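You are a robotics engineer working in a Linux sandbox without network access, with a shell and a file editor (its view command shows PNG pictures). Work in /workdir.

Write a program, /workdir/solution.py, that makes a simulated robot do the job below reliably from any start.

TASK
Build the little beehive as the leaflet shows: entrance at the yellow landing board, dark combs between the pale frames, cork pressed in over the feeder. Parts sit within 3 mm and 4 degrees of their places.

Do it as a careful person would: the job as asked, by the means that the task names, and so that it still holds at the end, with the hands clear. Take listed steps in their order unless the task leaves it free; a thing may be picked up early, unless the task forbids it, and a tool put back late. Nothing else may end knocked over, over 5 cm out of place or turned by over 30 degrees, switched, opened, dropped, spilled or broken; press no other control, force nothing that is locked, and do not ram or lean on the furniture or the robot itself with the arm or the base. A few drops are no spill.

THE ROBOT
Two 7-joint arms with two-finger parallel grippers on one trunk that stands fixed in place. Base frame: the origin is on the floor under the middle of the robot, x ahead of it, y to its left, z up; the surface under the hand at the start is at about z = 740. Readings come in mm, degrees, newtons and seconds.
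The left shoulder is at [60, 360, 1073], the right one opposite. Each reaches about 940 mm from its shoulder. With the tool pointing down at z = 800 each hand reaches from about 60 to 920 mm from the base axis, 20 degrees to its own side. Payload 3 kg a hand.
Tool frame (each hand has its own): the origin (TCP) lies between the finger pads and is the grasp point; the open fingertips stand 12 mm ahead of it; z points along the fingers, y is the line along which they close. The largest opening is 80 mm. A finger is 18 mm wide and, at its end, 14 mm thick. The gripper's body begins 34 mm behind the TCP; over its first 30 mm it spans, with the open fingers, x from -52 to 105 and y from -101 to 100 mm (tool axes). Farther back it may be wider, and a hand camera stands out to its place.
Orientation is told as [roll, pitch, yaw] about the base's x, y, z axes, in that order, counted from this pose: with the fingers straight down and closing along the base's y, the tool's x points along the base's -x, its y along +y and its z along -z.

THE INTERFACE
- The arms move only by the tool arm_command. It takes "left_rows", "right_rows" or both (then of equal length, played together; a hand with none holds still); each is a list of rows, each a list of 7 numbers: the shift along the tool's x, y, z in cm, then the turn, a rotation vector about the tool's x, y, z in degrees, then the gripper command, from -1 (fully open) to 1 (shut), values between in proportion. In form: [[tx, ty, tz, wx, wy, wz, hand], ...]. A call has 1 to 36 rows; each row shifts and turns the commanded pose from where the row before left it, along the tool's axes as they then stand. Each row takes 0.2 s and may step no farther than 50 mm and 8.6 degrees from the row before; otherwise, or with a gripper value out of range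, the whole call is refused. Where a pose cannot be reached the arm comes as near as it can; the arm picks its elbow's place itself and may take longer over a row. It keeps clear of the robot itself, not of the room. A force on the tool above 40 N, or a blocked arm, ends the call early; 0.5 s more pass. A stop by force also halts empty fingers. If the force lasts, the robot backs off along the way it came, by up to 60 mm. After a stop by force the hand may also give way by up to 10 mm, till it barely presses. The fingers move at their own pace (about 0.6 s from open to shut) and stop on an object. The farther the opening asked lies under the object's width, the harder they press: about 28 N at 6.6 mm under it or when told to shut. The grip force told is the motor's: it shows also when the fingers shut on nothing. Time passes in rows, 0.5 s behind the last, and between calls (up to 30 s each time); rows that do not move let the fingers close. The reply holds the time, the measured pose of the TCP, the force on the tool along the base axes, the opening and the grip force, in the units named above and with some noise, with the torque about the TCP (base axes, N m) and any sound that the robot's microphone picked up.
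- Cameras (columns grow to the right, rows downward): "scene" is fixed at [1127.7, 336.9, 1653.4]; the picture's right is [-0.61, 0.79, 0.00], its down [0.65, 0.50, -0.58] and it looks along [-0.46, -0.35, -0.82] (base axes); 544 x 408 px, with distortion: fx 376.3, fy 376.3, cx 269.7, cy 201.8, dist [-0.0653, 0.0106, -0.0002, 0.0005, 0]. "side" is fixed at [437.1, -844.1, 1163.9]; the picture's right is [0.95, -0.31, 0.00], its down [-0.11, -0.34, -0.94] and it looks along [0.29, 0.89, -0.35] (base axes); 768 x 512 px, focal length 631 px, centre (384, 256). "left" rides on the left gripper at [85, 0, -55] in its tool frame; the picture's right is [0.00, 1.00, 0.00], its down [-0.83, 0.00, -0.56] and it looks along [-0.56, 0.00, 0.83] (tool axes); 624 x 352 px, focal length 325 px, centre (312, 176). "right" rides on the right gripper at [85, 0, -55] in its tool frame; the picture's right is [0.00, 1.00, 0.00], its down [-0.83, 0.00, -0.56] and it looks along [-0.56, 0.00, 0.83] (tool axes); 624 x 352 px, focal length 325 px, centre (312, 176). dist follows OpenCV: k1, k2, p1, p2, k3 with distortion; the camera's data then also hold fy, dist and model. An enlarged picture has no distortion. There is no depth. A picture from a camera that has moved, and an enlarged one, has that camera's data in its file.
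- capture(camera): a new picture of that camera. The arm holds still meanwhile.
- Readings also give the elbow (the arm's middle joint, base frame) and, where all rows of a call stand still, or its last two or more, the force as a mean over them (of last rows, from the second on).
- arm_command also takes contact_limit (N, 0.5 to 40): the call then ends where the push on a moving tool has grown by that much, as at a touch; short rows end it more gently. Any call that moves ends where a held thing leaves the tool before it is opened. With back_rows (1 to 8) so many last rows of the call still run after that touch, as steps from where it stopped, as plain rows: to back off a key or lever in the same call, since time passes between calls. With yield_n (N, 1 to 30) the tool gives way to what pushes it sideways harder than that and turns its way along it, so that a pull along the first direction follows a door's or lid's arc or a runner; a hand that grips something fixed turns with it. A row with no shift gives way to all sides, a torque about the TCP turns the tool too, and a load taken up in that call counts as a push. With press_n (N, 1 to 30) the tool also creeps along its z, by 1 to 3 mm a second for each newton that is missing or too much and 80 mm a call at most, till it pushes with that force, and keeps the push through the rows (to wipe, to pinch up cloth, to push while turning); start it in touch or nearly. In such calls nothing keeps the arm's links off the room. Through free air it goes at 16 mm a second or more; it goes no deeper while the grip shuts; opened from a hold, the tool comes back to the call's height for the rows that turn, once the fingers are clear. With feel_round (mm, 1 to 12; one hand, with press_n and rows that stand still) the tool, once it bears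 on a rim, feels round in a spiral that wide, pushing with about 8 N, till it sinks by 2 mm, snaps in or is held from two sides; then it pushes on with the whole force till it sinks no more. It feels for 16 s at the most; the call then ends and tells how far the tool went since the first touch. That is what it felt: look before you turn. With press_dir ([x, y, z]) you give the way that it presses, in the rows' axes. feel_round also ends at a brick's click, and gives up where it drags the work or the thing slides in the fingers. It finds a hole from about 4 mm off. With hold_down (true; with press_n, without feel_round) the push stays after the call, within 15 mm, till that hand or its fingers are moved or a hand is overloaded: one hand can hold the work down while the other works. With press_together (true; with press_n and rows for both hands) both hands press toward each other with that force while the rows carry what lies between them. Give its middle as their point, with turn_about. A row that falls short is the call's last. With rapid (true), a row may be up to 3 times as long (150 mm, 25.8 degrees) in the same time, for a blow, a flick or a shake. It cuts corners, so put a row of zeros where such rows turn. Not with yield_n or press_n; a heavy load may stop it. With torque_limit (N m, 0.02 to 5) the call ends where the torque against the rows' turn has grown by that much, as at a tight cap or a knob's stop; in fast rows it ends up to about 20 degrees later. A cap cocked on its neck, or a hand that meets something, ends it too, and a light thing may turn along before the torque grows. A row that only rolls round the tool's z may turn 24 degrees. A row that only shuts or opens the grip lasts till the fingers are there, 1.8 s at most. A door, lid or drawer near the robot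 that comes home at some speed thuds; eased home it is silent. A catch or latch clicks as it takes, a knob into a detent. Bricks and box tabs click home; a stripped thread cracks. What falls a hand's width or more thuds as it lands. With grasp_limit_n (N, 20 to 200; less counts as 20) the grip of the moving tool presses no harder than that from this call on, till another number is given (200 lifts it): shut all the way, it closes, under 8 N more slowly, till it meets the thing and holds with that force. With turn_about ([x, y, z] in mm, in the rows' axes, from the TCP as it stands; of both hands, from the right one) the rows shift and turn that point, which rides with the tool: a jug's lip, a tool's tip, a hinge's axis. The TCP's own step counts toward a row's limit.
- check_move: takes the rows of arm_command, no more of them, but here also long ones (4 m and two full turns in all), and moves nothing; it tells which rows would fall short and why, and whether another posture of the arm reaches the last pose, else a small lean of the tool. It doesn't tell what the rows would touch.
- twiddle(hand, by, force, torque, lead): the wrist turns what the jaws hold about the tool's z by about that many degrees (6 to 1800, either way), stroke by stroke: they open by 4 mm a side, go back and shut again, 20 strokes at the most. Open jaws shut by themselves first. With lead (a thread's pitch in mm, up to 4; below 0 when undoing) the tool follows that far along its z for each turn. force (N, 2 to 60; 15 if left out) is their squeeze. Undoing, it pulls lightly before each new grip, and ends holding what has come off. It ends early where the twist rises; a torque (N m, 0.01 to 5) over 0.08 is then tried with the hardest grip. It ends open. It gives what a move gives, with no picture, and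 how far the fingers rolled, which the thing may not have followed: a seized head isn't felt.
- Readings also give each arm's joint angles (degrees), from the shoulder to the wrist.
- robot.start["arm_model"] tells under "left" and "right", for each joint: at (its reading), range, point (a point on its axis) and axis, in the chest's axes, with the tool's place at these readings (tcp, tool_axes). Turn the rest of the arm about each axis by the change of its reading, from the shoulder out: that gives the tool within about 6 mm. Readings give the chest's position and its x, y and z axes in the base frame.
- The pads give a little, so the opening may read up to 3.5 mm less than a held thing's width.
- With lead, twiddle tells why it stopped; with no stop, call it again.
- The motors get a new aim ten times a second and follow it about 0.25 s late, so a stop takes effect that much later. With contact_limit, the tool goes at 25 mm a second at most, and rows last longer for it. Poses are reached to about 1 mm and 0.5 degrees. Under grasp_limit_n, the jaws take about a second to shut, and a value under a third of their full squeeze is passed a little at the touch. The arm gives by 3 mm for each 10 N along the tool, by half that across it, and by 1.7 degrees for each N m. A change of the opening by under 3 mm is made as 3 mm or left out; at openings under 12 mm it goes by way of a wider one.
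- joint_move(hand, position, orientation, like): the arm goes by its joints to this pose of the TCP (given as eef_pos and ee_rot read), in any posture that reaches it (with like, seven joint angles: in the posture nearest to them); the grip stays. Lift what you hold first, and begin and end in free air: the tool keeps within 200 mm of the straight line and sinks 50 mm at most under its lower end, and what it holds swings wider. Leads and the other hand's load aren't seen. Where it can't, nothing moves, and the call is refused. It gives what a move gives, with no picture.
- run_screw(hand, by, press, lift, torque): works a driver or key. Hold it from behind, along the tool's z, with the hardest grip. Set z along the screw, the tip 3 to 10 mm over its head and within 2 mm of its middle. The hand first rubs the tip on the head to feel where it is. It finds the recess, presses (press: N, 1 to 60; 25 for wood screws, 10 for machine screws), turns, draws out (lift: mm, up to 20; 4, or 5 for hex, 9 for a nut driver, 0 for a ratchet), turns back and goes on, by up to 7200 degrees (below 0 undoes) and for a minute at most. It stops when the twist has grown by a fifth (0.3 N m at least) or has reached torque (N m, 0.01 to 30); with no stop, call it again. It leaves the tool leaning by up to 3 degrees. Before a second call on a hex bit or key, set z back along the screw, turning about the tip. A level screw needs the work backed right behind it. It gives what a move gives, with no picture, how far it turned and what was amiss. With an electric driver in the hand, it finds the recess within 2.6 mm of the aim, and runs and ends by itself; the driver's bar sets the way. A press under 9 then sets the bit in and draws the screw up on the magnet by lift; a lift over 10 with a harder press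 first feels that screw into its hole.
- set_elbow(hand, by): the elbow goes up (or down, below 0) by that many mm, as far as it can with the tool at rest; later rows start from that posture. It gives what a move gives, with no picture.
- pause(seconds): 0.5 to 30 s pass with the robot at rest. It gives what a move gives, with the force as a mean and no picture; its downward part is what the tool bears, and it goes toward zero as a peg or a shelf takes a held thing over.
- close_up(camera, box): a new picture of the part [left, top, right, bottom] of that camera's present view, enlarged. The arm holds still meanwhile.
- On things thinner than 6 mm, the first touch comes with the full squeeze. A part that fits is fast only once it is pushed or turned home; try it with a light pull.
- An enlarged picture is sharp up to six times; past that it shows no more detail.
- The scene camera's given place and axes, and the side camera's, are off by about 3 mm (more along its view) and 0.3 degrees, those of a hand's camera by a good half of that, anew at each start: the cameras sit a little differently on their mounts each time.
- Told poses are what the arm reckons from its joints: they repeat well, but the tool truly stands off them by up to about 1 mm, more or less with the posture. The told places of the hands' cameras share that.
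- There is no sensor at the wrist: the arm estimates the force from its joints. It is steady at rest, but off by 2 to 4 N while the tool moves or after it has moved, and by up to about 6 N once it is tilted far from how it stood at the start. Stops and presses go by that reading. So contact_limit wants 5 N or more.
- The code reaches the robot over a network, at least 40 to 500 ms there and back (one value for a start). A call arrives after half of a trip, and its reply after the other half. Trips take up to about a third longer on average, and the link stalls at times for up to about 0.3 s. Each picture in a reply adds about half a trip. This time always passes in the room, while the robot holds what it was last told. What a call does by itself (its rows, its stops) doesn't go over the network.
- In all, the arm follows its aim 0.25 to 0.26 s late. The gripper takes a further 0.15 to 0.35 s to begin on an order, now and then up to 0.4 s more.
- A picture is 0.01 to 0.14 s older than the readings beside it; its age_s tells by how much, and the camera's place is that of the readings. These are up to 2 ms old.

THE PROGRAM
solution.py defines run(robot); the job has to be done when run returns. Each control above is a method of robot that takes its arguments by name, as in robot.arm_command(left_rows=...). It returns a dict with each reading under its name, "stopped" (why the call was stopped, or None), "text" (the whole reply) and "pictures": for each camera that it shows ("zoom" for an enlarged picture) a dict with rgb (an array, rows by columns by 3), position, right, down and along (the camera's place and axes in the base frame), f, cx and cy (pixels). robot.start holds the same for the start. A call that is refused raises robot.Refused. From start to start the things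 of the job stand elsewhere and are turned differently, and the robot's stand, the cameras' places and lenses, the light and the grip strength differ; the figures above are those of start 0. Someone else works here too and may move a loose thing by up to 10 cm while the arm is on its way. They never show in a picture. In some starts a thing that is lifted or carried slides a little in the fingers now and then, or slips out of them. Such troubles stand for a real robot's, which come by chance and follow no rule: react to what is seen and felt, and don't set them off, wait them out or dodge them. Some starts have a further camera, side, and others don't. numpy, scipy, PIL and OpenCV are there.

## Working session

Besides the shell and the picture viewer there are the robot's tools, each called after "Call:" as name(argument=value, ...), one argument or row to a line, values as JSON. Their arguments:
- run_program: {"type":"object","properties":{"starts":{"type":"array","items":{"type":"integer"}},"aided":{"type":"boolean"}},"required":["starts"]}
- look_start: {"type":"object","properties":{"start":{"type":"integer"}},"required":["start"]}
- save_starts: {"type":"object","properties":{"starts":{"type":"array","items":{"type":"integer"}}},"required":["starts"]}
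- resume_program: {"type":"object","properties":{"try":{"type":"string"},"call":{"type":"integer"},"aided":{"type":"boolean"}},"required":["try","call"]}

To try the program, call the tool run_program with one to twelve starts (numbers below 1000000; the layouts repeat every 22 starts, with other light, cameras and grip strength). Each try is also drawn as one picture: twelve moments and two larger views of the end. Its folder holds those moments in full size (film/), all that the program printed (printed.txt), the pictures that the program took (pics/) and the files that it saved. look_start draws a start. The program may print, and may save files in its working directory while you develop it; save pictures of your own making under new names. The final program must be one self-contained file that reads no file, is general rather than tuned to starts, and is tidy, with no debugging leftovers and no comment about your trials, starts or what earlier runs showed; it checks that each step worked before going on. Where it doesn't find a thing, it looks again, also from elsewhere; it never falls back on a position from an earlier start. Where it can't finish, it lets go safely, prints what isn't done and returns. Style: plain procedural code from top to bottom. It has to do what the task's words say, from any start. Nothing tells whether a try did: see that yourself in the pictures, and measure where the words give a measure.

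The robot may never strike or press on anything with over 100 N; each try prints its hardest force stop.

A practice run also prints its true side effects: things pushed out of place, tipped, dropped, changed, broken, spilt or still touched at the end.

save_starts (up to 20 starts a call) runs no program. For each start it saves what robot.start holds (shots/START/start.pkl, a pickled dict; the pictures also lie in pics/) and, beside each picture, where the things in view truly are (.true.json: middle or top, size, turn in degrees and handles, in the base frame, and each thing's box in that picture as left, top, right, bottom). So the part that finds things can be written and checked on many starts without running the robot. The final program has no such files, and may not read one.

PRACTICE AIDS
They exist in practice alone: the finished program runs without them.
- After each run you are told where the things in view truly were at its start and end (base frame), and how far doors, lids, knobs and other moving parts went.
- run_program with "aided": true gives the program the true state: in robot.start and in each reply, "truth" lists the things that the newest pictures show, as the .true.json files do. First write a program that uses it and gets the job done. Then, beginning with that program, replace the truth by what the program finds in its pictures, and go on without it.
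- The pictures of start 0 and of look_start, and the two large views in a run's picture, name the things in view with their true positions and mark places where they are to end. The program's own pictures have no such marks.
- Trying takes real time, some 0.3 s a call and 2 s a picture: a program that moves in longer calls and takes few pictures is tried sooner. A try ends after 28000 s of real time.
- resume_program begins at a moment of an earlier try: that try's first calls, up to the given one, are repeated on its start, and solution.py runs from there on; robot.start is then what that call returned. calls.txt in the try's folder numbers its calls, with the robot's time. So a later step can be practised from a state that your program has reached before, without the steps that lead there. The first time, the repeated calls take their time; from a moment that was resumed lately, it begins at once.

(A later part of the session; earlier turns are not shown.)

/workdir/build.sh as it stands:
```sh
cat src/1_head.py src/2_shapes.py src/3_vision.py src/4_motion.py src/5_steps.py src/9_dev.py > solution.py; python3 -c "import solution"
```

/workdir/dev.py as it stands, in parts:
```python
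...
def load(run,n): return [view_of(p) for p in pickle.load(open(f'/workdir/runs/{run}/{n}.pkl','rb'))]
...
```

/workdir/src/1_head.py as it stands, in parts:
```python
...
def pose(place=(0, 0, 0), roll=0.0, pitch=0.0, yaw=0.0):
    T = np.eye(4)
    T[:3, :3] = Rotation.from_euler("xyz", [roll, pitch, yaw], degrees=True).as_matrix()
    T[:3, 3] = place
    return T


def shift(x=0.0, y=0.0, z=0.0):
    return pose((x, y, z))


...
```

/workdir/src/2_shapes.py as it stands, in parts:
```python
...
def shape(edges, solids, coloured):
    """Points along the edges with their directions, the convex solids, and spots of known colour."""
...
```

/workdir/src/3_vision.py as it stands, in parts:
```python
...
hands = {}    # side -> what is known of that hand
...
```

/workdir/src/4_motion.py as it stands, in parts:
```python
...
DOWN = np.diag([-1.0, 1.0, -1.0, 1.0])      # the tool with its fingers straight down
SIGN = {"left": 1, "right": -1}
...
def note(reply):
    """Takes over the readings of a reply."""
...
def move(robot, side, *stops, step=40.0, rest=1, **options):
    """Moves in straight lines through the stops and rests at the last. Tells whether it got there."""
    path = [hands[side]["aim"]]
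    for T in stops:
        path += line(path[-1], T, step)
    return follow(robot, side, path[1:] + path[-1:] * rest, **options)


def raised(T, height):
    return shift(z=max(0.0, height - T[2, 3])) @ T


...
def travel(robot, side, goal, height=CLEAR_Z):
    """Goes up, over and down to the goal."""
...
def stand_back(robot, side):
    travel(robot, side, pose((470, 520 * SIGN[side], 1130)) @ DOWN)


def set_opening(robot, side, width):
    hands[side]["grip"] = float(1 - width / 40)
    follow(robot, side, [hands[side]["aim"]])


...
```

View /workdir/v/t.png

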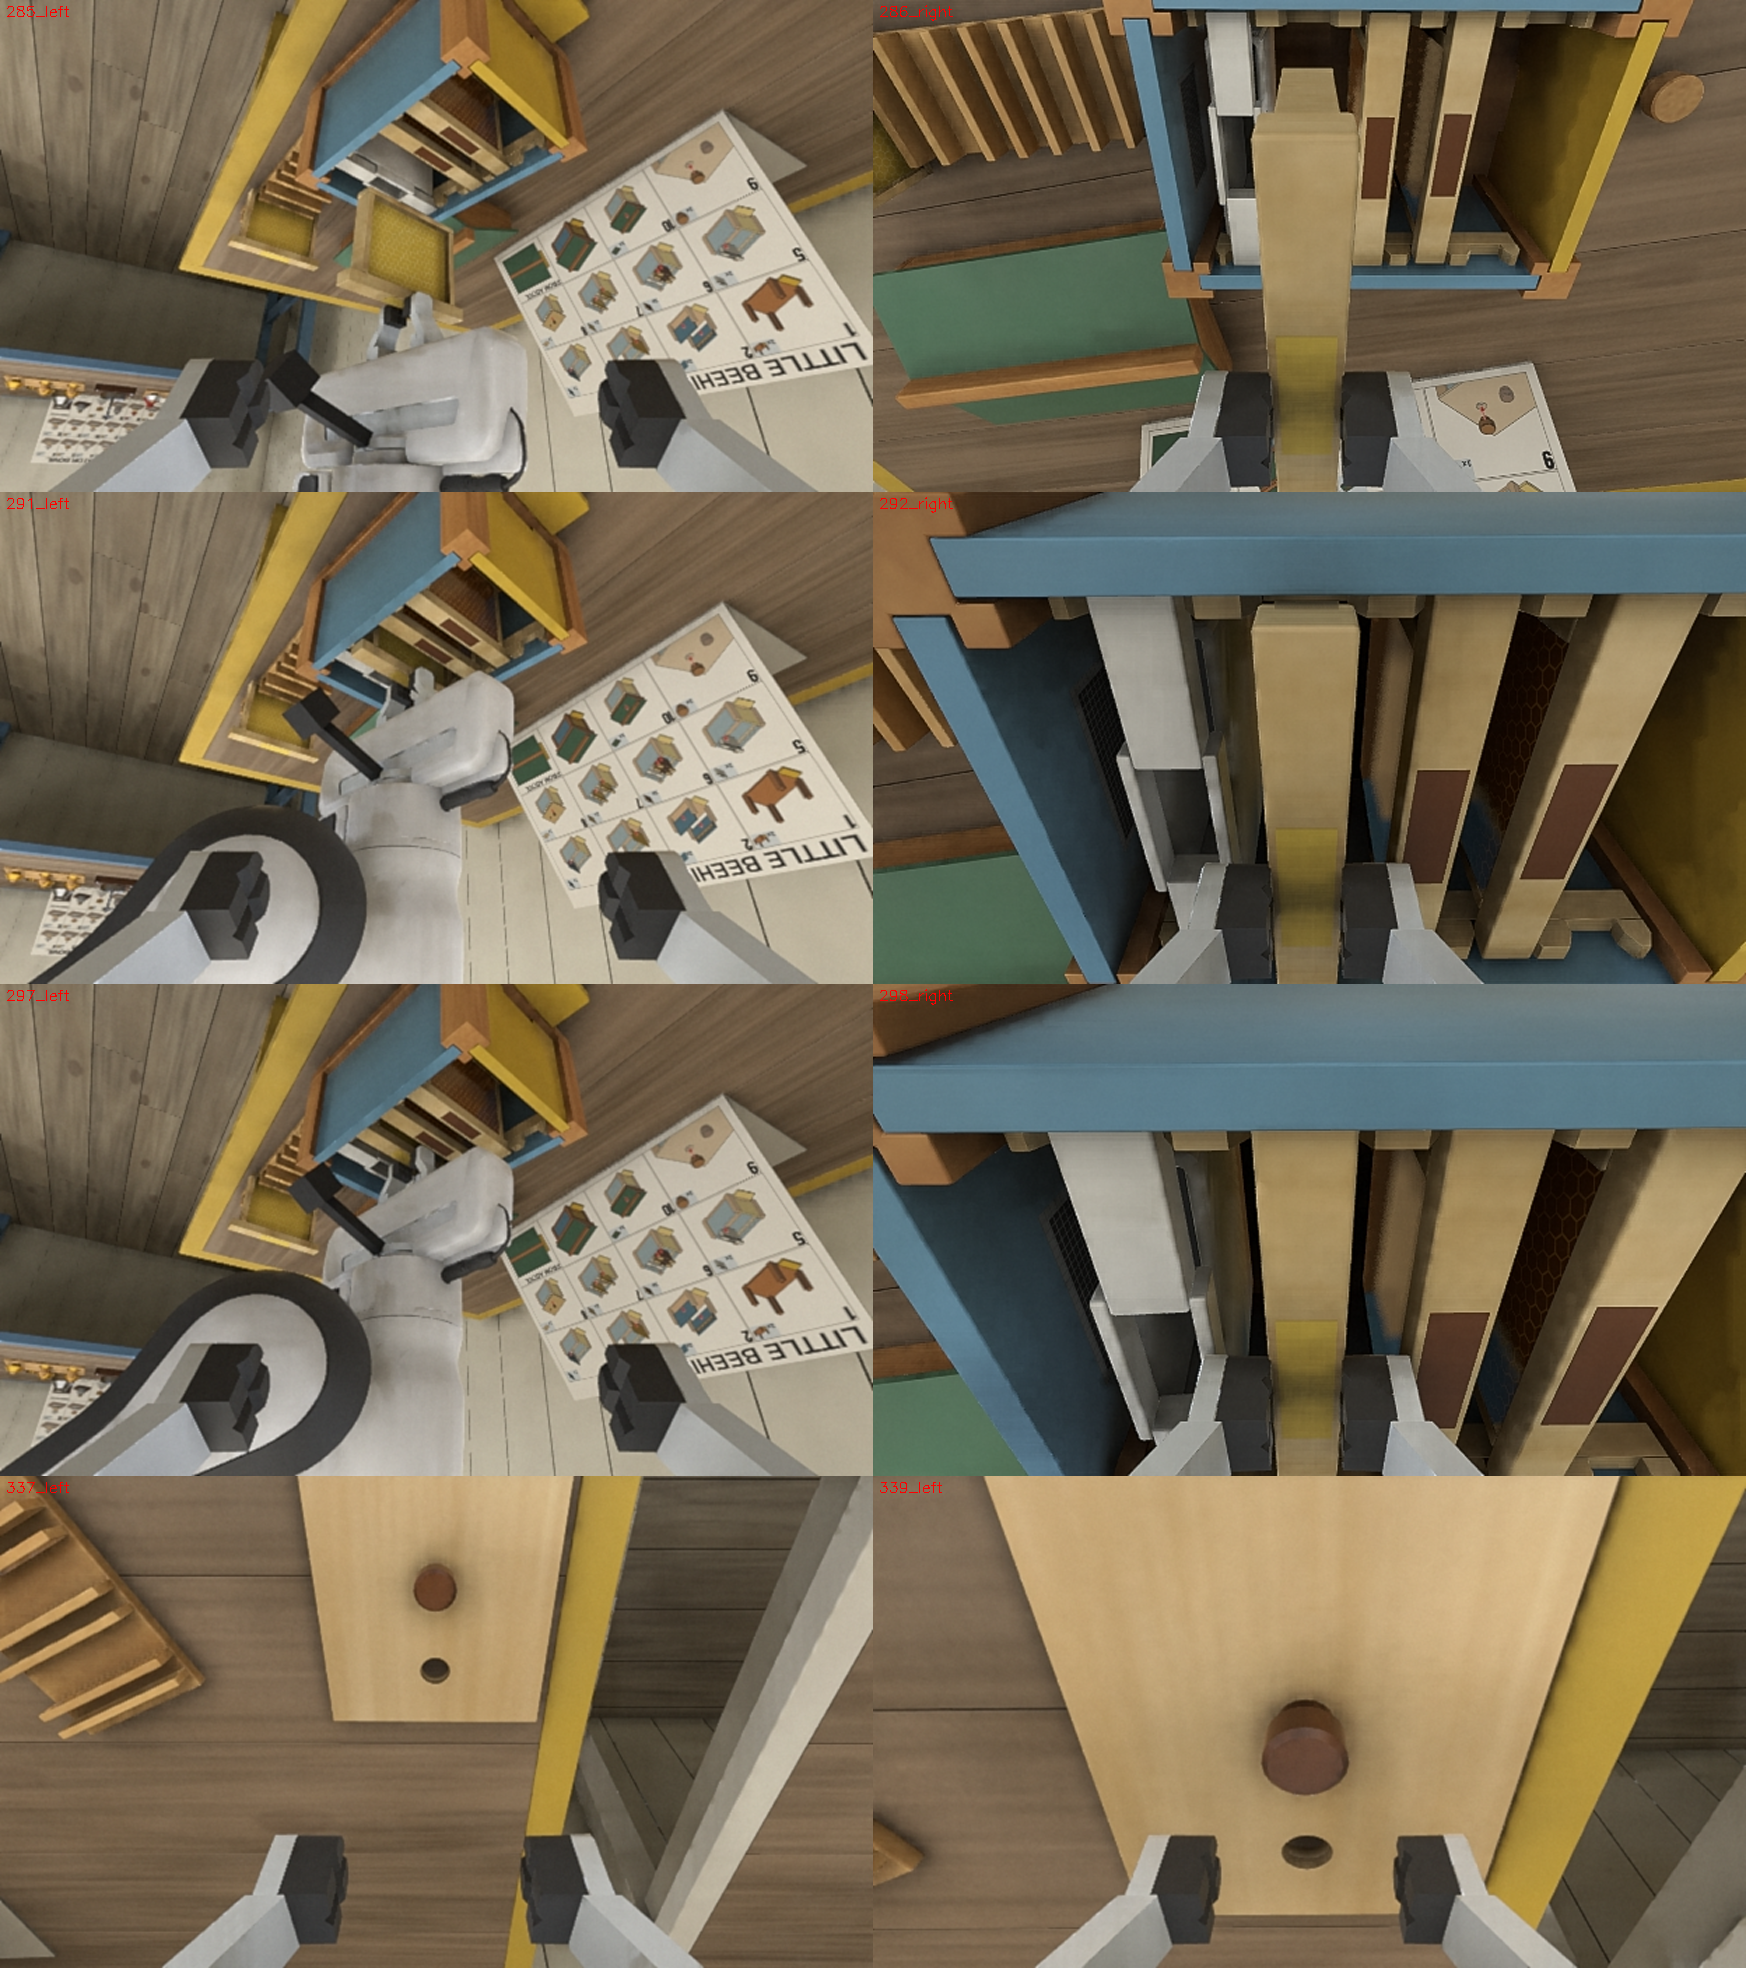

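```bash
cd /workdir && cp solution.py solution_main.py && cat > solution.py <<'E'
import pickle, cv2, numpy as np
def run(robot):
    r = robot.close_up(camera="left", box=[100, 230, 260, 350])
    cv2.imwrite("pad1.png", r["pictures"]["zoom"]["rgb"][..., ::-1])
    r = robot.arm_command(left_rows=[[0,0,0,0,0,0,0.35]]*5)
    print(r["text"])
    r = robot.close_up(camera="left", box=[220, 230, 400, 350])
    cv2.imwrite("pad2.png", r["pictures"]["zoom"]["rgb"][..., ::-1])
E
cat runs/007_start0/solution.py | head -80; ls runs/007_start0/pics | grep png | tr '\n' ' '
```

```text
import numpy as np, pickle
from scipy.spatial.transform import Rotation as Rot
R0=np.diag([-1.,1,-1])
def rot(roll=0,pitch=0,yaw=0): return Rot.from_euler('xyz',[roll,pitch,yaw],degrees=True).as_matrix()@R0
S={}
def pose(h):
    r=S['last']; return np.array(r[h+'_eef_pos'],float), rot(*r[h+'_ee_rot'])
def note(r):
    S['last']=r; return r
def rows_to(p0,Ra,p1,Rb,g,step=45,ang=8):
    rv=Rot.from_matrix(Ra.T@Rb).as_rotvec(degrees=True)
    n=int(max(1,np.ceil(np.linalg.norm(p1-p0)/step),np.ceil(np.linalg.norm(rv)/ang)))
    rows=[];R=Ra
    for i in range(n):
        rows.append([*(R.T@(p1-p0)/n/10),*(rv/n),g]); R=R@Rot.from_rotvec(rv/n,degrees=True).as_matrix()
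    return [[float(v) for v in r] for r in rows]
def move(robot,h,p,R,g=-1,step=45,**kw):
    p0,Ra=pose(h)
    rows=rows_to(p0,Ra,np.array(p,float),R,g,step)
    for i in range(0,len(rows),36):
        r=note(robot.arm_command(**{h+'_rows':rows[i:i+36]},**kw))
        if r['stopped']: break
    q,Rq=pose(h)
    print(h,'move',np.round(p,1),'err',np.round(q-p,1),np.round(Rot.from_matrix(Rq@R.T).as_rotvec(degrees=True),2),'F',r[h+'_contact_force'],'w',r[h+'_gripper_width'],r['stopped'],'t',r['time'],list(r['pictures']))
    return r
def proj(c,P):
    d=np.asarray(P,float)-c['position']
    z=d@c['along']
    return np.stack([c['cx']+c['f']*(d@c['right'])/z,c['cy']+c['f']*(d@c['down'])/z],-1)
CAM=np.array([85.,0,-55]); CAL=np.array([-0.5637,0,0.8261])
def aim(target,dist,yaw,tilt):
    """tool pose whose camera looks at target; tilt = angle of view from the vertical"""
    R=rot(0,34.3-tilt,yaw)
    return np.array(target,float)-R@(CAL*dist+CAM),R
def snap(robot,h,name,boxes=()):
    robot.pause(seconds=0.7)
    r=robot.capture(camera=h); out=[r['pictures'][h]]
    for b in boxes: out.append(robot.close_up(camera=h,box=b)['pictures']['zoom'])
    pickle.dump(out,open(name+'.pkl','wb'))
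    return out
Q4=[[0,0,312,176],[312,0,624,176],[0,176,312,352],[312,176,624,352]]
C4=[[104,0,312,117],[312,0,520,117],[104,117,312,234],[312,117,520,234]]
def grip(robot,h,g,**kw):
    r=note(robot.arm_command(**{h+'_rows':[[0,0,0,0,0,0,g]]},**kw)); print('grip',g,r[h+'_gripper_width'],r[h+'_grip_force'],r[h+'_contact_force'],r['time']); return r
def gw(w): return 1-w/40
def chk(robot,h,p,R):
    p0,Ra=pose(h); rv=Rot.from_matrix(Ra.T@R).as_rotvec(degrees=True)
    r=robot.check_move(**{h+'_rows':[[*map(float,Ra.T@(np.array(p)-p0)/10),*map(float,rv),-1]]}); print('check',p,r['text'])
def look(robot,h,name,tg,d,yaw,tilt,boxes=C4,zs=1000,g=-1):
    p,R=aim(tg,d,yaw,tilt)
    q,Rq=pose(h)
    move(robot,h,[*q[:2],max(q[2],zs)],Rq,g)
    move(robot,h,[*p[:2],max(p[2],zs)],R,g)
    move(robot,h,p,R,g)
    snap(robot,h,name,boxes)
Z=[[234,132,390,220]]
def run(robot):
    note(robot.start)
    move(robot,'right',[450,-550,1100],rot())
    look(robot,'left','p0',[605,91,865],150,0,12,Z)
    look(robot,'left','p1',[605,91,865],150,110,40,Z)
    for i,(yaw,tilt) in enumerate([(0,20),(90,30),(-90,30),(-45,35),(45,35)]):
        look(robot,'left',f'f{i}',[670,0,830],300,yaw,tilt,Q4)
    look(robot,'left','w0',[729,327,840],200,25,50,C4)
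    look(robot,'left','k0',[705,164,752],200,-80,62,Z,zs=1000)
    # cover in the air, seen from the other hand
    R=rot(0,0,90)
    q,Rq=pose('left'); move(robot,'left',[*q[:2],1000],Rq)
    move(robot,'left',[660,569,1000],R,gw(50))
    move(robot,'left',[660,569,767],R,gw(50))
    grip(robot,'left',1)
    move(robot,'left',[660,569,1000],R,1)
    move(robot,'left',[600,200,1200],R,1)
    p,Rr=aim([600,200,1180],330,80,105)
    move(robot,'right',p,Rr)
    snap(robot,'right','u0',C4)
    move(robot,'right',[600,-450,1100],rot())
    move(robot,'left',[660,569,1000],R,1)
    move(robot,'left',[660,569,767.5],R,1)
    grip(robot,'left',gw(50))
056_left.png 057_zoom.png 064_left.png 065_zoom.png 071_left.png 072_zoom.png 073_zoom.png 074_zoom.png 075_zoom.png 081_left.png 082_zoom.png 083_zoom.png 084_zoom.png 085_zoom.png 091_left.png 092_zoom.png 093_zoom.png 094_zoom.png 095_zoom.png 101_left.png 102_zoom.png 103_zoom.png 104_zoom.png 105_zoom.png 111_left.png 112_zoom.png 113_zoom.png 114_zoom.png 115_zoom.png 121_left.png 122_zoom.png 123_zoom.png 124_zoom.png 125_zoom.png 131_left.png 132_zoom.png 143_right.png 144_zoom.png 145_zoom.png 146_zoom.png 147_zoom.png 166_left.png 167_zoom.png 168_zoom.png 169_zoom.png 170_zoom.png 
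```

Call:
run_program(
  starts=[0],
  aided=true,
)

```text
start 0: the program ran to its end; ended at 2 s after 3 calls; force stops 0; side effects: none; picture: runs/012_start0/film.png
truly, at the start (base frame, mm): hive floor middle [846.0, 10.0, 802.0], turned -96.0 degrees; long wall middle [729.0, 327.0, 802.0], turned 115.0 degrees; long wall middle [777.0, 349.0, 802.0], turned 115.0 degrees; entrance wall middle [638.0, 285.0, 802.0], turned -65.0 degrees; vent wall middle [685.0, 307.0, 802.0], turned -65.0 degrees; foundation frame middle [616.0, -391.0, 794.0], turned -5.0 degrees; comb frame middle [628.0, -241.0, 794.0], turned -5.0 degrees; comb frame middle [632.0, -191.0, 794.0], turned -5.0 degrees; foundation frame middle [620.0, -341.0, 794.0], turned -5.0 degrees; frame feeder middle [624.0, -291.0, 794.0], turned -5.0 degrees; inner cover middle [644.0, 11.0, 757.0], turned -82.0 degrees; hive roof middle [828.0, -302.0, 780.0], turned -90.0 degrees; cork middle [705.0, 164.0, 752.0], turned -85.0 degrees; slotted stand middle [709.0, 318.0, 754.0], turned -65.0 degrees; slotted stand middle [624.0, -291.0, 754.0], turned -5.0 degrees
truly, at the end (base frame, mm): hive floor middle [846.0, 10.0, 802.0], turned -96.0 degrees; long wall middle [729.0, 327.0, 802.0], turned 115.0 degrees; long wall middle [777.0, 349.0, 802.0], turned 115.0 degrees; entrance wall middle [638.0, 285.0, 802.0], turned -65.0 degrees; vent wall middle [685.0, 307.0, 802.0], turned -65.0 degrees; foundation frame middle [616.0, -391.0, 794.0], turned -5.0 degrees; comb frame middle [628.0, -241.0, 794.0], turned -5.0 degrees; comb frame middle [632.0, -191.0, 794.0], turned -5.0 degrees; foundation frame middle [620.0, -341.0, 794.0], turned -5.0 degrees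; frame feeder middle [624.0, -291.0, 794.0], turned -5.0 degrees; inner cover middle [644.0, 11.0, 757.0], turned -82.0 degrees; hive roof middle [828.0, -302.0, 780.0], turned -90.0 degrees; cork middle [705.0, 164.0, 752.0], turned -85.0 degrees; slotted stand middle [709.0, 318.0, 754.0], turned -65.0 degrees; slotted stand middle [624.0, -291.0, 754.0], turned -5.0 degrees
time: 2.2
left_eef_pos: [583.7, 182.2, 1022.9]
left_ee_rot: [0.0, 0.0, 0.0]
left_contact_force: [-0.1, 0.0, 0.0]
left_mean force: [-0.01, 0.0, 0.01]
left_wrist_torque: [0.0, -0.01, 0.0]
left_gripper_width: 26.0
left_grip_force: 0.1
left_joint angles: [14.0, 3.8, 4.8, 121.2, -0.4, 55.0, 19.0]
left_elbow: [157.9, 328.1, 1382.9]
right_eef_pos: [634.7, -224.2, 1108.4]
right_ee_rot: [0.0, 0.0, 0.0]
right_contact_force: [0.1, 0.0, 0.0]
right_mean force: [0.0, 0.04, 0.02]
right_wrist_torque: [0.01, 0.01, 0.0]
right_gripper_width: 80.1
right_grip_force: 0.0
right_joint angles: [8.7, 6.0, 4.8, 105.4, -0.5, 68.6, 13.7]
right_elbow: [171.9, -335.9, 1379.0]
left joints allow a turn about the tool's z of: [220.0, -100.0]
chest position: [0.1, -0.0, 1072.8]
chest axes: [[1.0, 0.0, 0.0], [0.0, 1.0, 0.0], [0.0, 0.0, 1.0]]
```

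```bash
cd /workdir && sh build.sh && python3 -c "
import cv2,numpy as np
a=[cv2.imread('runs/012_start0/pad%d.png'%k) for k in (1,2)]+[cv2.imread('runs/007_start0/pics/144_zoom.png'),cv2.imread('runs/007_start0/pics/143_right.png')]
a=[cv2.resize(i,(800,int(800*i.shape[0]/i.shape[1]))) for i in a]
a=[cv2.convertScaleAbs(i,alpha=1.8 if k<2 else 1) for k,i in enumerate(a)]
h=max(i.shape[0] for i in a)
a=[np.pad(i,((0,h-i.shape[0]),(0,0),(0,0))) for i in a]
cv2.imwrite('v/t.png',np.vstack([np.hstack(a[:2]),np.hstack(a[2:])]))"
```

```text
(no output)
```

View /workdir/v/t.png

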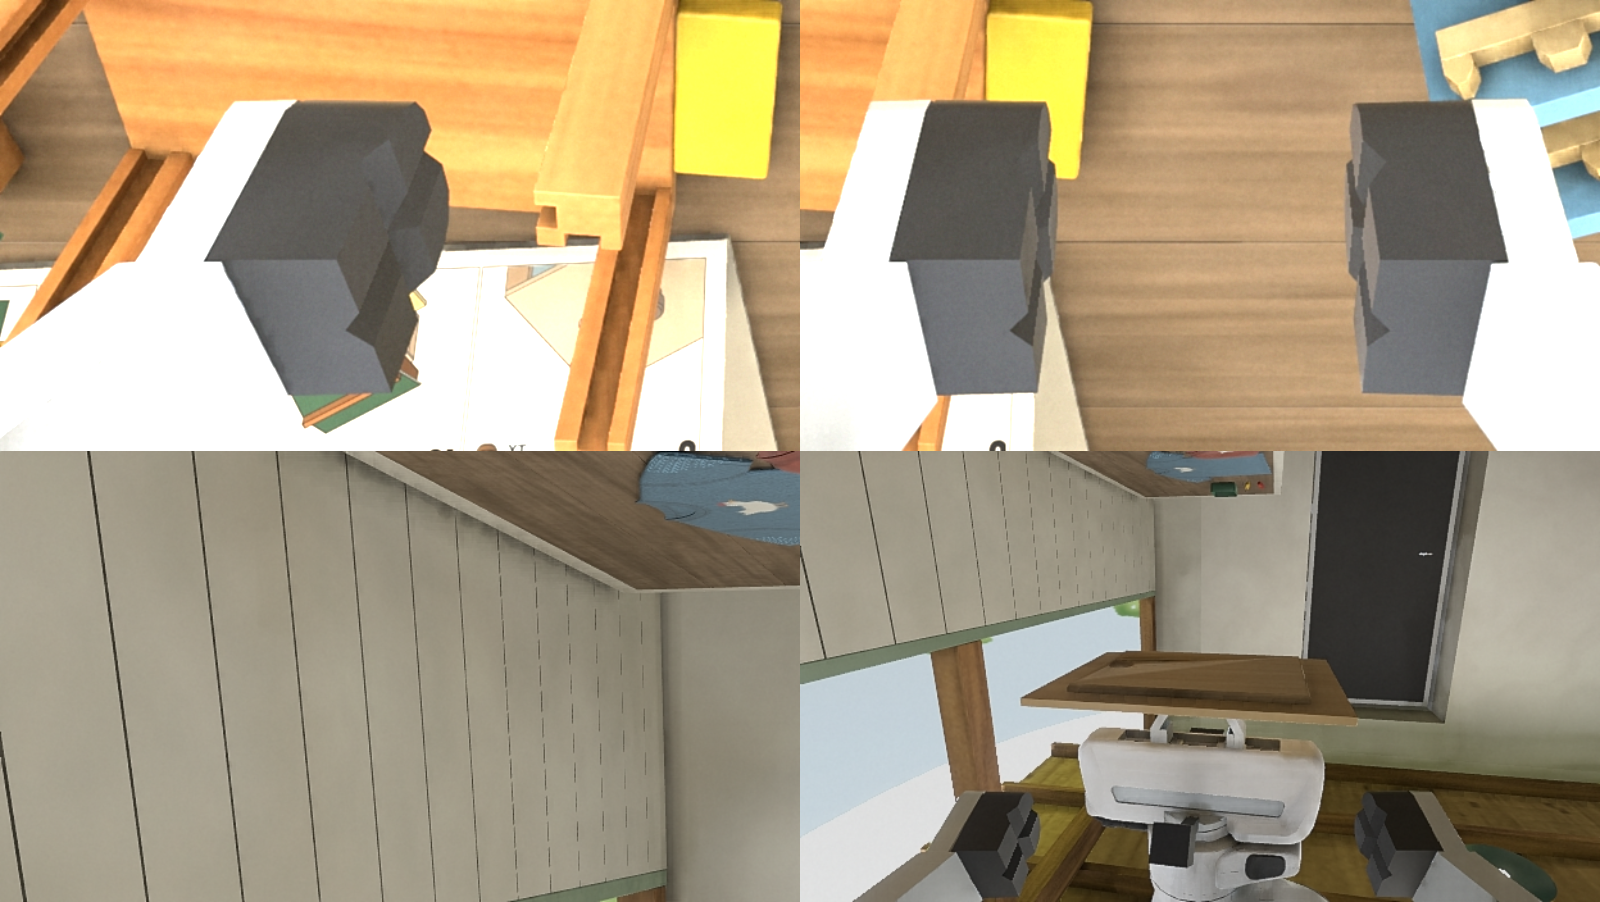

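```bash
cd /workdir && mkdir -p exp && cat > exp/knob.py <<'E'

def truth(robot, name):
    r = note(robot.capture(camera="left"))
    t = r["truth"]
    if isinstance(t, dict): t = sum([v for v in t.values() if isinstance(v, list)], [])
    for o in t:
        if name in o.get("name", ""): return o
    print(t)

def run(robot):
    for side in SIGN:
        hands[side] = {"mount": np.zeros(6), "grip": -1.0, "holds": None}
    note(robot.start)
    for hand in hands.values():
        hand["aim"] = hand["tool"]
    global trace
    trace = lambda *a: None
    stand_back(robot, "right")
    h = hands["left"]
    travel(robot, "left", pose((640, 0, 950), yaw=-80) @ DOWN)
    o = truth(robot, "cover"); print(o)
    for k in range(36):
        z = (25, 27, 30)[k % 3]
        o = truth(robot, "cover")
        x, y, _ = o["middle"]
        T = pose((x + np.random.uniform(-1, 1), y + np.random.uniform(-1, 1), 740 + z), yaw=-82 + np.random.uniform(-4, 4)) @ DOWN
        h["grip"] = 1 - 42 / 40
        move(robot, "left", shift(z=40) @ T)
        move(robot, "left", T, step=8, contact_limit=12)
        h["grip"] = 1.0
        r = note(robot.arm_command(left_rows=[[0, 0, 0, 0, 0, 0, 1]]))
        if r["stopped"]: h["aim"] = h["tool"]
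        msg = f"k{k} z{z} w{h['opening']} F{h['force']} {'STOP' if r['stopped'] else ''}"
        ok1 = move(robot, "left", shift(z=28) @ T, step=8, rest=0); z1 = h["tool"][2, 3]
        ok2 = ok1 and move(robot, "left", shift(z=150) @ T)
        o = truth(robot, "cover")
        print(msg, ok1, ok2, "tool", h["tool"][2, 3], "w", h["opening"], "hold z", round(h["tool"][2, 3] - o["middle"][2] + 17, 1), o["middle"])
        d = o["middle"][2] - 757
        if d > 1:
            move(robot, "left", shift(z=-max(0, d - 10)) @ h["aim"])
            move(robot, "left", shift(z=-min(d, 10)) @ h["aim"], step=3, contact_limit=6)
        set_opening(robot, "left", 42)
        move(robot, "left", raised(h["aim"], 830))
E
cat src/1_head.py src/2_shapes.py src/3_vision.py src/4_motion.py src/5_steps.py exp/knob.py > solution.py; python3 -c "
import json; print(json.dumps(json.load(open([f for f in __import__('glob').glob('shots/0/pics/*left*.true.json')][0])))[:900])"
```

```text
{"time_s": 0.0, "things": [{"name": "hive floor", "centre": [846.0, 10.0, 802.0], "size": [252.0, 154.0, 125.0], "yaw": -96.0, "tilt": 0, "foot_top_z": [740.0, 865.0], "box": [23, 194, 282, 352]}, {"name": "long wall", "centre": [729.0, 327.0, 802.0], "size": [177.0, 16.0, 105.0], "yaw": 115.0, "tilt": 0, "foot_top_z": [750.0, 855.0], "box": [361, 155, 557, 271]}, {"name": "long wall", "centre": [777.0, 349.0, 802.0], "size": [177.0, 16.0, 105.0], "yaw": 115.0, "tilt": 0, "foot_top_z": [750.0, 855.0], "box": [382, 224, 559, 298]}, {"name": "entrance wall", "centre": [638.0, 285.0, 802.0], "size": [117.0, 9.0, 105.0], "yaw": -65.0, "tilt": 0, "foot_top_z": [750.0, 855.0], "box": [355, 87, 512, 189]}, {"name": "vent wall", "centre": [685.0, 307.0, 802.0], "size": [117.0, 9.0, 105.0], "yaw": -65.0, "tilt": 0,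 "foot_top_z": [750.0, 855.0], "box": [376, 149, 518, 229]}, {"name": "foundation f
```

Call:
run_program(
  starts=[0,23],
  aided=true,
)

```text
start 0: the program crashed; ended at 8 s after 4 calls; force stops 0; side effects: none; picture: runs/013_start0/film.png
truly, at the start (base frame, mm): hive floor middle [846.0, 10.0, 802.0], turned -96.0 degrees; long wall middle [729.0, 327.0, 802.0], turned 115.0 degrees; long wall middle [777.0, 349.0, 802.0], turned 115.0 degrees; entrance wall middle [638.0, 285.0, 802.0], turned -65.0 degrees; vent wall middle [685.0, 307.0, 802.0], turned -65.0 degrees; foundation frame middle [616.0, -391.0, 794.0], turned -5.0 degrees; comb frame middle [628.0, -241.0, 794.0], turned -5.0 degrees; comb frame middle [632.0, -191.0, 794.0], turned -5.0 degrees; foundation frame middle [620.0, -341.0, 794.0], turned -5.0 degrees; frame feeder middle [624.0, -291.0, 794.0], turned -5.0 degrees; inner cover middle [644.0, 11.0, 757.0], turned -82.0 degrees; hive roof middle [828.0, -302.0, 780.0], turned -90.0 degrees; cork middle [705.0, 164.0, 752.0], turned -85.0 degrees; slotted stand middle [709.0, 318.0, 754.0], turned -65.0 degrees; slotted stand middle [624.0, -291.0, 754.0], turned -5.0 degrees
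truly, at the end (base frame, mm): hive floor middle [846.0, 10.0, 802.0], turned -96.0 degrees; long wall middle [729.0, 327.0, 802.0], turned 115.0 degrees; long wall middle [777.0, 349.0, 802.0], turned 115.0 degrees; entrance wall middle [638.0, 285.0, 802.0], turned -65.0 degrees; vent wall middle [685.0, 307.0, 802.0], turned -65.0 degrees; foundation frame middle [616.0, -391.0, 794.0], turned -5.0 degrees; comb frame middle [628.0, -241.0, 794.0], turned -5.0 degrees; comb frame middle [632.0, -191.0, 794.0], turned -5.0 degrees; foundation frame middle [620.0, -341.0, 794.0], turned -5.0 degrees; frame feeder middle [624.0, -291.0, 794.0], turned -5.0 degrees; inner cover middle [644.0, 11.0, 757.0], turned -82.0 degrees; hive roof middle [828.0, -302.0, 780.0], turned -90.0 degrees; cork middle [705.0, 164.0, 752.0], turned -85.0 degrees; slotted stand middle [624.0, -291.0, 754.0], turned -5.0 degrees; slotted stand middle [709.0, 318.0, 754.0], turned -65.0 degrees
{'name': 'inner cover', 'centre': [644.0, 11.0, 757.0], 'size': [214.0, 154.0, 34.0], 'yaw': -82.0, 'tilt': 0, 'foot_top_z': [740.0, 774.0]}
Traceback (most recent call last):
  File "solution.py", line 1115, in run
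    x, y, _ = o["middle"]
              ~^^^^^^^^^^
KeyError: 'middle'

start 23: the program crashed; ended at 7 s after 4 calls; force stops 0; side effects: none; picture: runs/013_start23/film.png
truly, at the start (base frame, mm): hive floor middle [854.0, 30.0, 802.0], turned -106.0 degrees; long wall middle [796.0, 333.0, 802.0], turned 114.0 degrees; long wall middle [844.0, 353.0, 802.0], turned 114.0 degrees; entrance wall middle [704.0, 292.0, 802.0], turned -66.0 degrees; vent wall middle [752.0, 313.0, 802.0], turned -66.0 degrees; foundation frame middle [628.0, -435.0, 794.0], turned -4.0 degrees; comb frame middle [639.0, -285.0, 794.0], turned -4.0 degrees; comb frame middle [642.0, -236.0, 794.0], turned -4.0 degrees; foundation frame middle [632.0, -385.0, 794.0], turned -4.0 degrees; frame feeder middle [635.0, -335.0, 794.0], turned -4.0 degrees; inner cover middle [635.0, -11.0, 757.0], turned -94.0 degrees; hive roof middle [856.0, -269.0, 780.0], turned -93.0 degrees; cork middle [627.0, 196.0, 752.0], turned -92.0 degrees; slotted stand middle [635.0, -335.0, 754.0], turned -4.0 degrees; slotted stand middle [776.0, 324.0, 754.0], turned -66.0 degrees
truly, at the end (base frame, mm): hive floor middle [854.0, 30.0, 802.0], turned -106.0 degrees; long wall middle [796.0, 333.0, 802.0], turned 114.0 degrees; long wall middle [844.0, 353.0, 802.0], turned 114.0 degrees; entrance wall middle [704.0, 292.0, 802.0], turned -66.0 degrees; vent wall middle [752.0, 313.0, 802.0], turned -66.0 degrees; foundation frame middle [628.0, -435.0, 794.0], turned -4.0 degrees; comb frame middle [639.0, -285.0, 794.0], turned -4.0 degrees; comb frame middle [642.0, -236.0, 794.0], turned -4.0 degrees; foundation frame middle [632.0, -385.0, 794.0], turned -4.0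 degrees; frame feeder middle [635.0, -335.0, 794.0], turned -4.0 degrees; inner cover middle [635.0, -11.0, 757.0], turned -94.0 degrees; hive roof middle [856.0, -269.0, 780.0], turned -93.0 degrees; cork middle [627.0, 196.0, 752.0], turned -92.0 degrees; slotted stand middle [635.0, -335.0, 754.0], turned -4.0 degrees; slotted stand middle [776.0, 324.0, 754.0], turned -66.0 degrees
{'name': 'inner cover', 'centre': [635.0, -11.0, 757.0], 'size': [214.0, 154.0, 34.0], 'yaw': -94.0, 'tilt': 0, 'foot_top_z': [740.0, 774.0]}
Traceback (most recent call last):
  File "solution.py", line 1115, in run
    x, y, _ = o["middle"]
              ~^^^^^^^^^^
KeyError: 'middle'
```

```bash
cd /workdir && sed -i 's/"middle"/"centre"/g' exp/knob.py && cat src/1_head.py src/2_shapes.py src/3_vision.py src/4_motion.py src/5_steps.py exp/knob.py > solution.py
```

```text
(no output)
```

Call:
run_program(
  starts=[0,23],
  aided=true,
)

```text
start 0: the program ran to its end; ended at 576 s after 399 calls; force stops 0; side effects: none; picture: runs/014_start0/film.png
truly, at the start (base frame, mm): hive floor middle [846.0, 10.0, 802.0], turned -96.0 degrees; long wall middle [729.0, 327.0, 802.0], turned 115.0 degrees; long wall middle [777.0, 349.0, 802.0], turned 115.0 degrees; entrance wall middle [638.0, 285.0, 802.0], turned -65.0 degrees; vent wall middle [685.0, 307.0, 802.0], turned -65.0 degrees; foundation frame middle [616.0, -391.0, 794.0], turned -5.0 degrees; comb frame middle [628.0, -241.0, 794.0], turned -5.0 degrees; comb frame middle [632.0, -191.0, 794.0], turned -5.0 degrees; foundation frame middle [620.0, -341.0, 794.0], turned -5.0 degrees; frame feeder middle [624.0, -291.0, 794.0], turned -5.0 degrees; inner cover middle [644.0, 11.0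, 757.0], turned -82.0 degrees; hive roof middle [828.0, -302.0, 780.0], turned -90.0 degrees; cork middle [705.0, 164.0, 752.0], turned -85.0 degrees; slotted stand middle [709.0, 318.0, 754.0], turned -65.0 degrees; slotted stand middle [624.0, -291.0, 754.0], turned -5.0 degrees
truly, at the end (base frame, mm): hive floor middle [846.0, 10.0, 802.0], turned -96.0 degrees; long wall middle [729.0, 327.0, 802.0], turned 115.0 degrees; long wall middle [777.0, 349.0, 802.0], turned 115.0 degrees; entrance wall middle [638.0, 285.0, 802.0], turned -65.0 degrees; vent wall middle [685.0, 307.0, 802.0], turned -65.0 degrees; foundation frame middle [616.0, -391.0, 794.0], turned -5.0 degrees; comb frame middle [628.0, -241.0, 794.0], turned -5.0 degrees; comb frame middle [632.0, -191.0, 794.0], turned -5.0 degrees; foundation frame middle [620.0, -341.0, 794.0], turned -5.0 degrees; frame feeder middle [624.0, -291.0, 794.0], turned -5.0 degrees; inner cover middle [634.0, 9.0, 757.0], turned -78.0 degrees; hive roof middle [828.0, -302.0, 780.0], turned -90.0 degrees; cork middle [705.0, 164.0, 752.0], turned -85.0 degrees; slotted stand middle [624.0, -291.0, 754.0], turned -5.0 degrees; slotted stand middle [709.0, 318.0, 754.0], turned -65.0 degrees; leaflet middle [1073.0, -95.0, 873.0], turned -86.0 degrees
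6]  True True tool 914.9 w 26.0 hold z 24.9 [637.0, 11.0, 907.0]
k10 z27 w25.5 F[ 0.1 -0.3  0.4]  True True tool 916.9 w 25.5 hold z 26.9 [639.0, 11.0, 907.0]
k11 z30 w25.5 F[-2.7 -0.5  2.1]  True True tool 919.9 w 25.5 hold z 32.9 [638.0, 11.0, 904.0]
k12 z25 w26.0 F[-2.1 -0.9  0.5]  True True tool 914.5 w 26.0 hold z 24.5 [637.0, 11.0, 907.0]
k13 z27 w25.8 F[-1.5 -0.8 -0.1]  True True tool 916.6 w 25.8 hold z 26.6 [637.0, 11.0, 907.0]
k14 z30 w25.5 F[-1.  -0.7  0.6]  True True tool 919.5 w 25.5 hold z 31.5 [638.0, 11.0, 905.0]
k15 z25 w25.8 F[-2.7 -1.2  0.9]  True True tool 914.4 w 25.8 hold z 24.4 [637.0, 10.0, 907.0]
k16 z27 w26.0 F[-1.6 -0.8  1.1]  True True tool 916.0 w 26.0 hold z 26.0 [638.0, 10.0, 907.0]
k17 z30 w25.5 F[-0.4  0.7 -0.2]  True True tool 919.6 w 25.5 hold z 29.6 [637.0, 11.0, 907.0]
k18 z25 w26.0 F[-0.6 -1.4  0.2]  True True tool 914.5 w 26.0 hold z 24.5 [639.0, 10.0, 907.0]
k19 z27 w25.8 F[-2.7 -0.4  2. ]  True True tool 916.2 w 25.8 hold z 26.2 [638.0, 9.0, 907.0]
k20 z30 w25.5 F[-2.2 -0.1 -0.1]  True True tool 919.2 w 25.5 hold z 29.2 [637.0, 10.0, 907.0]
k21 z25 w26.0 F[-2.3 -1.2  1.2]  True True tool 914.6 w 26.0 hold z 24.6 [637.0, 10.0, 907.0]
k22 z27 w26.0 F[-2.7 -0.2  0.2]  True True tool 916.6 w 26.0 hold z 26.6 [637.0, 10.0, 907.0]
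k23 z30 w25.5 F[-1.   0.7  0.7]  True True tool 919.4 w 25.5 hold z 29.4 [636.0, 10.0, 907.0]
k24 z25 w26.0 F[-1.3 -0.6  0.3]  True True tool 914.1 w 26.0 hold z 24.1 [636.0, 9.0, 907.0]
k25 z27 w26.0 F[-0.8 -1.6 -0.7]  True True tool 916.3 w 26.0 hold z 26.3 [634.0, 9.0, 907.0]
k26 z30 w25.5 F[-1.  -0.4 -0.1]  True True tool 919.5 w 25.5 hold z 29.5 [634.0, 10.0, 907.0]
k27 z25 w25.8 F[-1.9 -1.6  0.9]  True True tool 915.3 w 25.8 hold z 25.3 [635.0, 9.0, 907.0]
k28 z27 w25.5 F[-1.9 -0.5  1.7]  True True tool 917.1 w 25.5 hold z 27.1 [636.0, 9.0, 907.0]
k29 z30 w25.5 F[-0.5 -0.7 -0.2]  True True tool 920.4 w 25.5 hold z 29.4 [636.0, 9.0, 908.0]
k30 z25 w25.8 F[-1.5 -0.8  1.5]  True True tool 915.1 w 25.8 hold z 25.1 [636.0, 9.0, 907.0]
k31 z27 w25.8 F[-3.9 -0.1  3.5]  True True tool 916.7 w 25.8 hold z 26.7 [636.0, 9.0, 907.0]
k32 z30 w25.5 F[-1.3 -1.6 -1.2]  True True tool 920.0 w 25.5 hold z 30.0 [636.0, 10.0, 907.0]
k33 z25 w26.0 F[-2.7 -0.7  2.7]  True True tool 914.4 w 26.0 hold z 24.4 [636.0, 10.0, 907.0]
k34 z27 w25.5 F[-0.2 -0.9  0.3]  True True tool 916.9 w 25.5 hold z 26.9 [635.0, 9.0, 907.0]
k35 z30 w25.5 F[-2.3 -0.4  0.6]  True True tool 920.0 w 25.5 hold z 30.0 [635.0, 10.0, 907.0]

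start 23: the program ran to its end; ended at 538 s after 391 calls; force stops 0; side effects: none; picture: runs/014_start23/film.png
truly, at the start (base frame, mm): hive floor middle [854.0, 30.0, 802.0], turned -106.0 degrees; long wall middle [796.0, 333.0, 802.0], turned 114.0 degrees; long wall middle [844.0, 353.0, 802.0], turned 114.0 degrees; entrance wall middle [704.0, 292.0, 802.0], turned -66.0 degrees; vent wall middle [752.0, 313.0, 802.0], turned -66.0 degrees; foundation frame middle [628.0, -435.0, 794.0], turned -4.0 degrees; comb frame middle [639.0, -285.0, 794.0], turned -4.0 degrees; comb frame middle [642.0, -236.0, 794.0], turned -4.0 degrees; foundation frame middle [632.0, -385.0, 794.0], turned -4.0 degrees; frame feeder middle [635.0, -335.0, 794.0], turned -4.0 degrees; inner cover middle [635.0, -11.0, 757.0], turned -94.0 degrees; hive roof middle [856.0, -269.0, 780.0], turned -93.0 degrees; cork middle [627.0, 196.0, 752.0], turned -92.0 degrees; slotted stand middle [635.0, -335.0, 754.0], turned -4.0 degrees; slotted stand middle [776.0, 324.0, 754.0], turned -66.0 degrees
truly, at the end (base frame, mm): hive floor middle [854.0, 30.0, 802.0], turned -106.0 degrees; long wall middle [796.0, 333.0, 802.0], turned 114.0 degrees; long wall middle [844.0, 353.0, 802.0], turned 114.0 degrees; entrance wall middle [704.0, 292.0, 802.0], turned -66.0 degrees; vent wall middle [752.0, 313.0, 802.0], turned -66.0 degrees; foundation frame middle [628.0, -435.0, 794.0], turned -4.0 degrees; comb frame middle [639.0, -285.0, 794.0], turned -4.0 degrees; comb frame middle [642.0, -236.0, 794.0], turned -4.0 degrees; foundation frame middle [632.0, -385.0, 794.0], turned -4.0 degrees; frame feeder middle [635.0, -335.0, 794.0], turned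 -4.0 degrees; inner cover middle [645.0, -14.0, 757.0], turned -88.0 degrees; hive roof middle [856.0, -269.0, 780.0], turned -93.0 degrees; cork middle [627.0, 196.0, 752.0], turned -92.0 degrees; slotted stand middle [635.0, -335.0, 754.0], turned -4.0 degrees; slotted stand middle [776.0, 324.0, 754.0], turned -66.0 degrees
24.9 [637.0, -11.0, 907.0]
k10 z27 w25.2 F[-0.5 -0.6  0.6]  True True tool 916.8 w 25.2 hold z 26.8 [636.0, -11.0, 907.0]
k11 z30 w25.2 F[-0.7 -1.   2. ]  True True tool 919.0 w 25.2 hold z 29.0 [637.0, -12.0, 907.0]
k12 z25 w25.8 F[-3.6  1.7  8.6]  True True tool 914.1 w 25.8 hold z 24.1 [639.0, -12.0, 907.0]
k13 z27 w25.8 F[-2.3 -1.6 -0.3]  True True tool 916.5 w 25.8 hold z 25.5 [639.0, -12.0, 908.0]
k14 z30 w25.5 F[-1.   0.5  0.5]  True True tool 918.9 w 25.5 hold z 28.9 [638.0, -12.0, 907.0]
k15 z25 w25.8 F[-2.2  1.1 -0.2]  True True tool 914.3 w 25.8 hold z 24.3 [638.0, -12.0, 907.0]
k16 z27 w26.0 F[-2.3 -0.7  0.1]  True False tool 915.6 w 14.6 hold z 175.6 [641.0, -13.0, 757.0]
k17 z30 w25.2 F[-1.9 -0.7  0.6]  True True tool 920.1 w 25.2 hold z 30.1 [641.0, -13.0, 907.0]
k18 z25 w25.8 F[-4.   1.3  4.3]  True True tool 915.1 w 25.8 hold z 25.1 [640.0, -13.0, 907.0]
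k19 z27 w25.5 F[-2.8 -0.4 -0.2]  True True tool 917.1 w 25.2 hold z 27.1 [640.0, -13.0, 907.0]
k20 z30 w25.5 F[-1.1 -0.6  0.3]  True True tool 920.1 w 25.2 hold z 35.1 [640.0, -13.0, 902.0]
k21 z25 w25.8 F[ 0.1 -0.7 -0.9]  True True tool 915.1 w 25.8 hold z 25.1 [641.0, -13.0, 907.0]
k22 z27 w25.2 F[-3.1 -0.2  0.4]  True True tool 917.0 w 25.2 hold z 27.0 [641.0, -13.0, 907.0]
k23 z30 w25.5 F[-0.7  0.3  1.2]  False False tool 798.3 w 0.0 hold z 58.3 [641.0, -13.0, 757.0]
k24 z25 w25.8 F[-1.7 -1.   0.6]  True True tool 914.7 w 25.8 hold z 24.7 [642.0, -13.0, 907.0]
k25 z27 w25.2 F[-0.9 -0.1  0.5]  True True tool 916.7 w 25.2 hold z 26.7 [641.0, -13.0, 907.0]
k26 z30 w25.5 F[-0.4  0.4 -0.3]  True True tool 920.4 w 25.5 hold z 30.4 [642.0, -13.0, 907.0]
k27 z25 w25.8 F[ 0.1 -0.9  1.3]  True True tool 915.4 w 25.8 hold z 25.4 [643.0, -13.0, 907.0]
k28 z27 w25.2 F[-1.9  0.   2.1]  True True tool 916.9 w 25.2 hold z 34.9 [643.0, -12.0, 899.0]
k29 z30 w25.2 F[ 1.2 -1.1 -1.6]  True True tool 920.4 w 25.2 hold z 30.4 [644.0, -13.0, 907.0]
k30 z25 w25.8 F[-1.2 -0.3  1.1]  True True tool 914.8 w 25.8 hold z 25.8 [643.0, -13.0, 906.0]
k31 z27 w25.2 F[-1.4 -1.7  1.8]  True True tool 917.2 w 25.2 hold z 27.2 [644.0, -13.0, 907.0]
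k32 z30 w25.5 F[-0.4  0.7 -0.7]  True True tool 920.1 w 25.5 hold z 30.1 [645.0, -13.0, 907.0]
k33 z25 w25.8 F[-1.3 -0.2  1.1]  True True tool 915.4 w 25.8 hold z 25.4 [645.0, -13.0, 907.0]
k34 z27 w25.2 F[-1.3 -0.4 -0.1]  True True tool 917.3 w 25.2 hold z 27.3 [646.0, -14.0, 907.0]
k35 z30 w25.5 F[-1.   0.1  0.1]  True True tool 920.2 w 25.5 hold z 30.2 [646.0, -14.0, 907.0]
```

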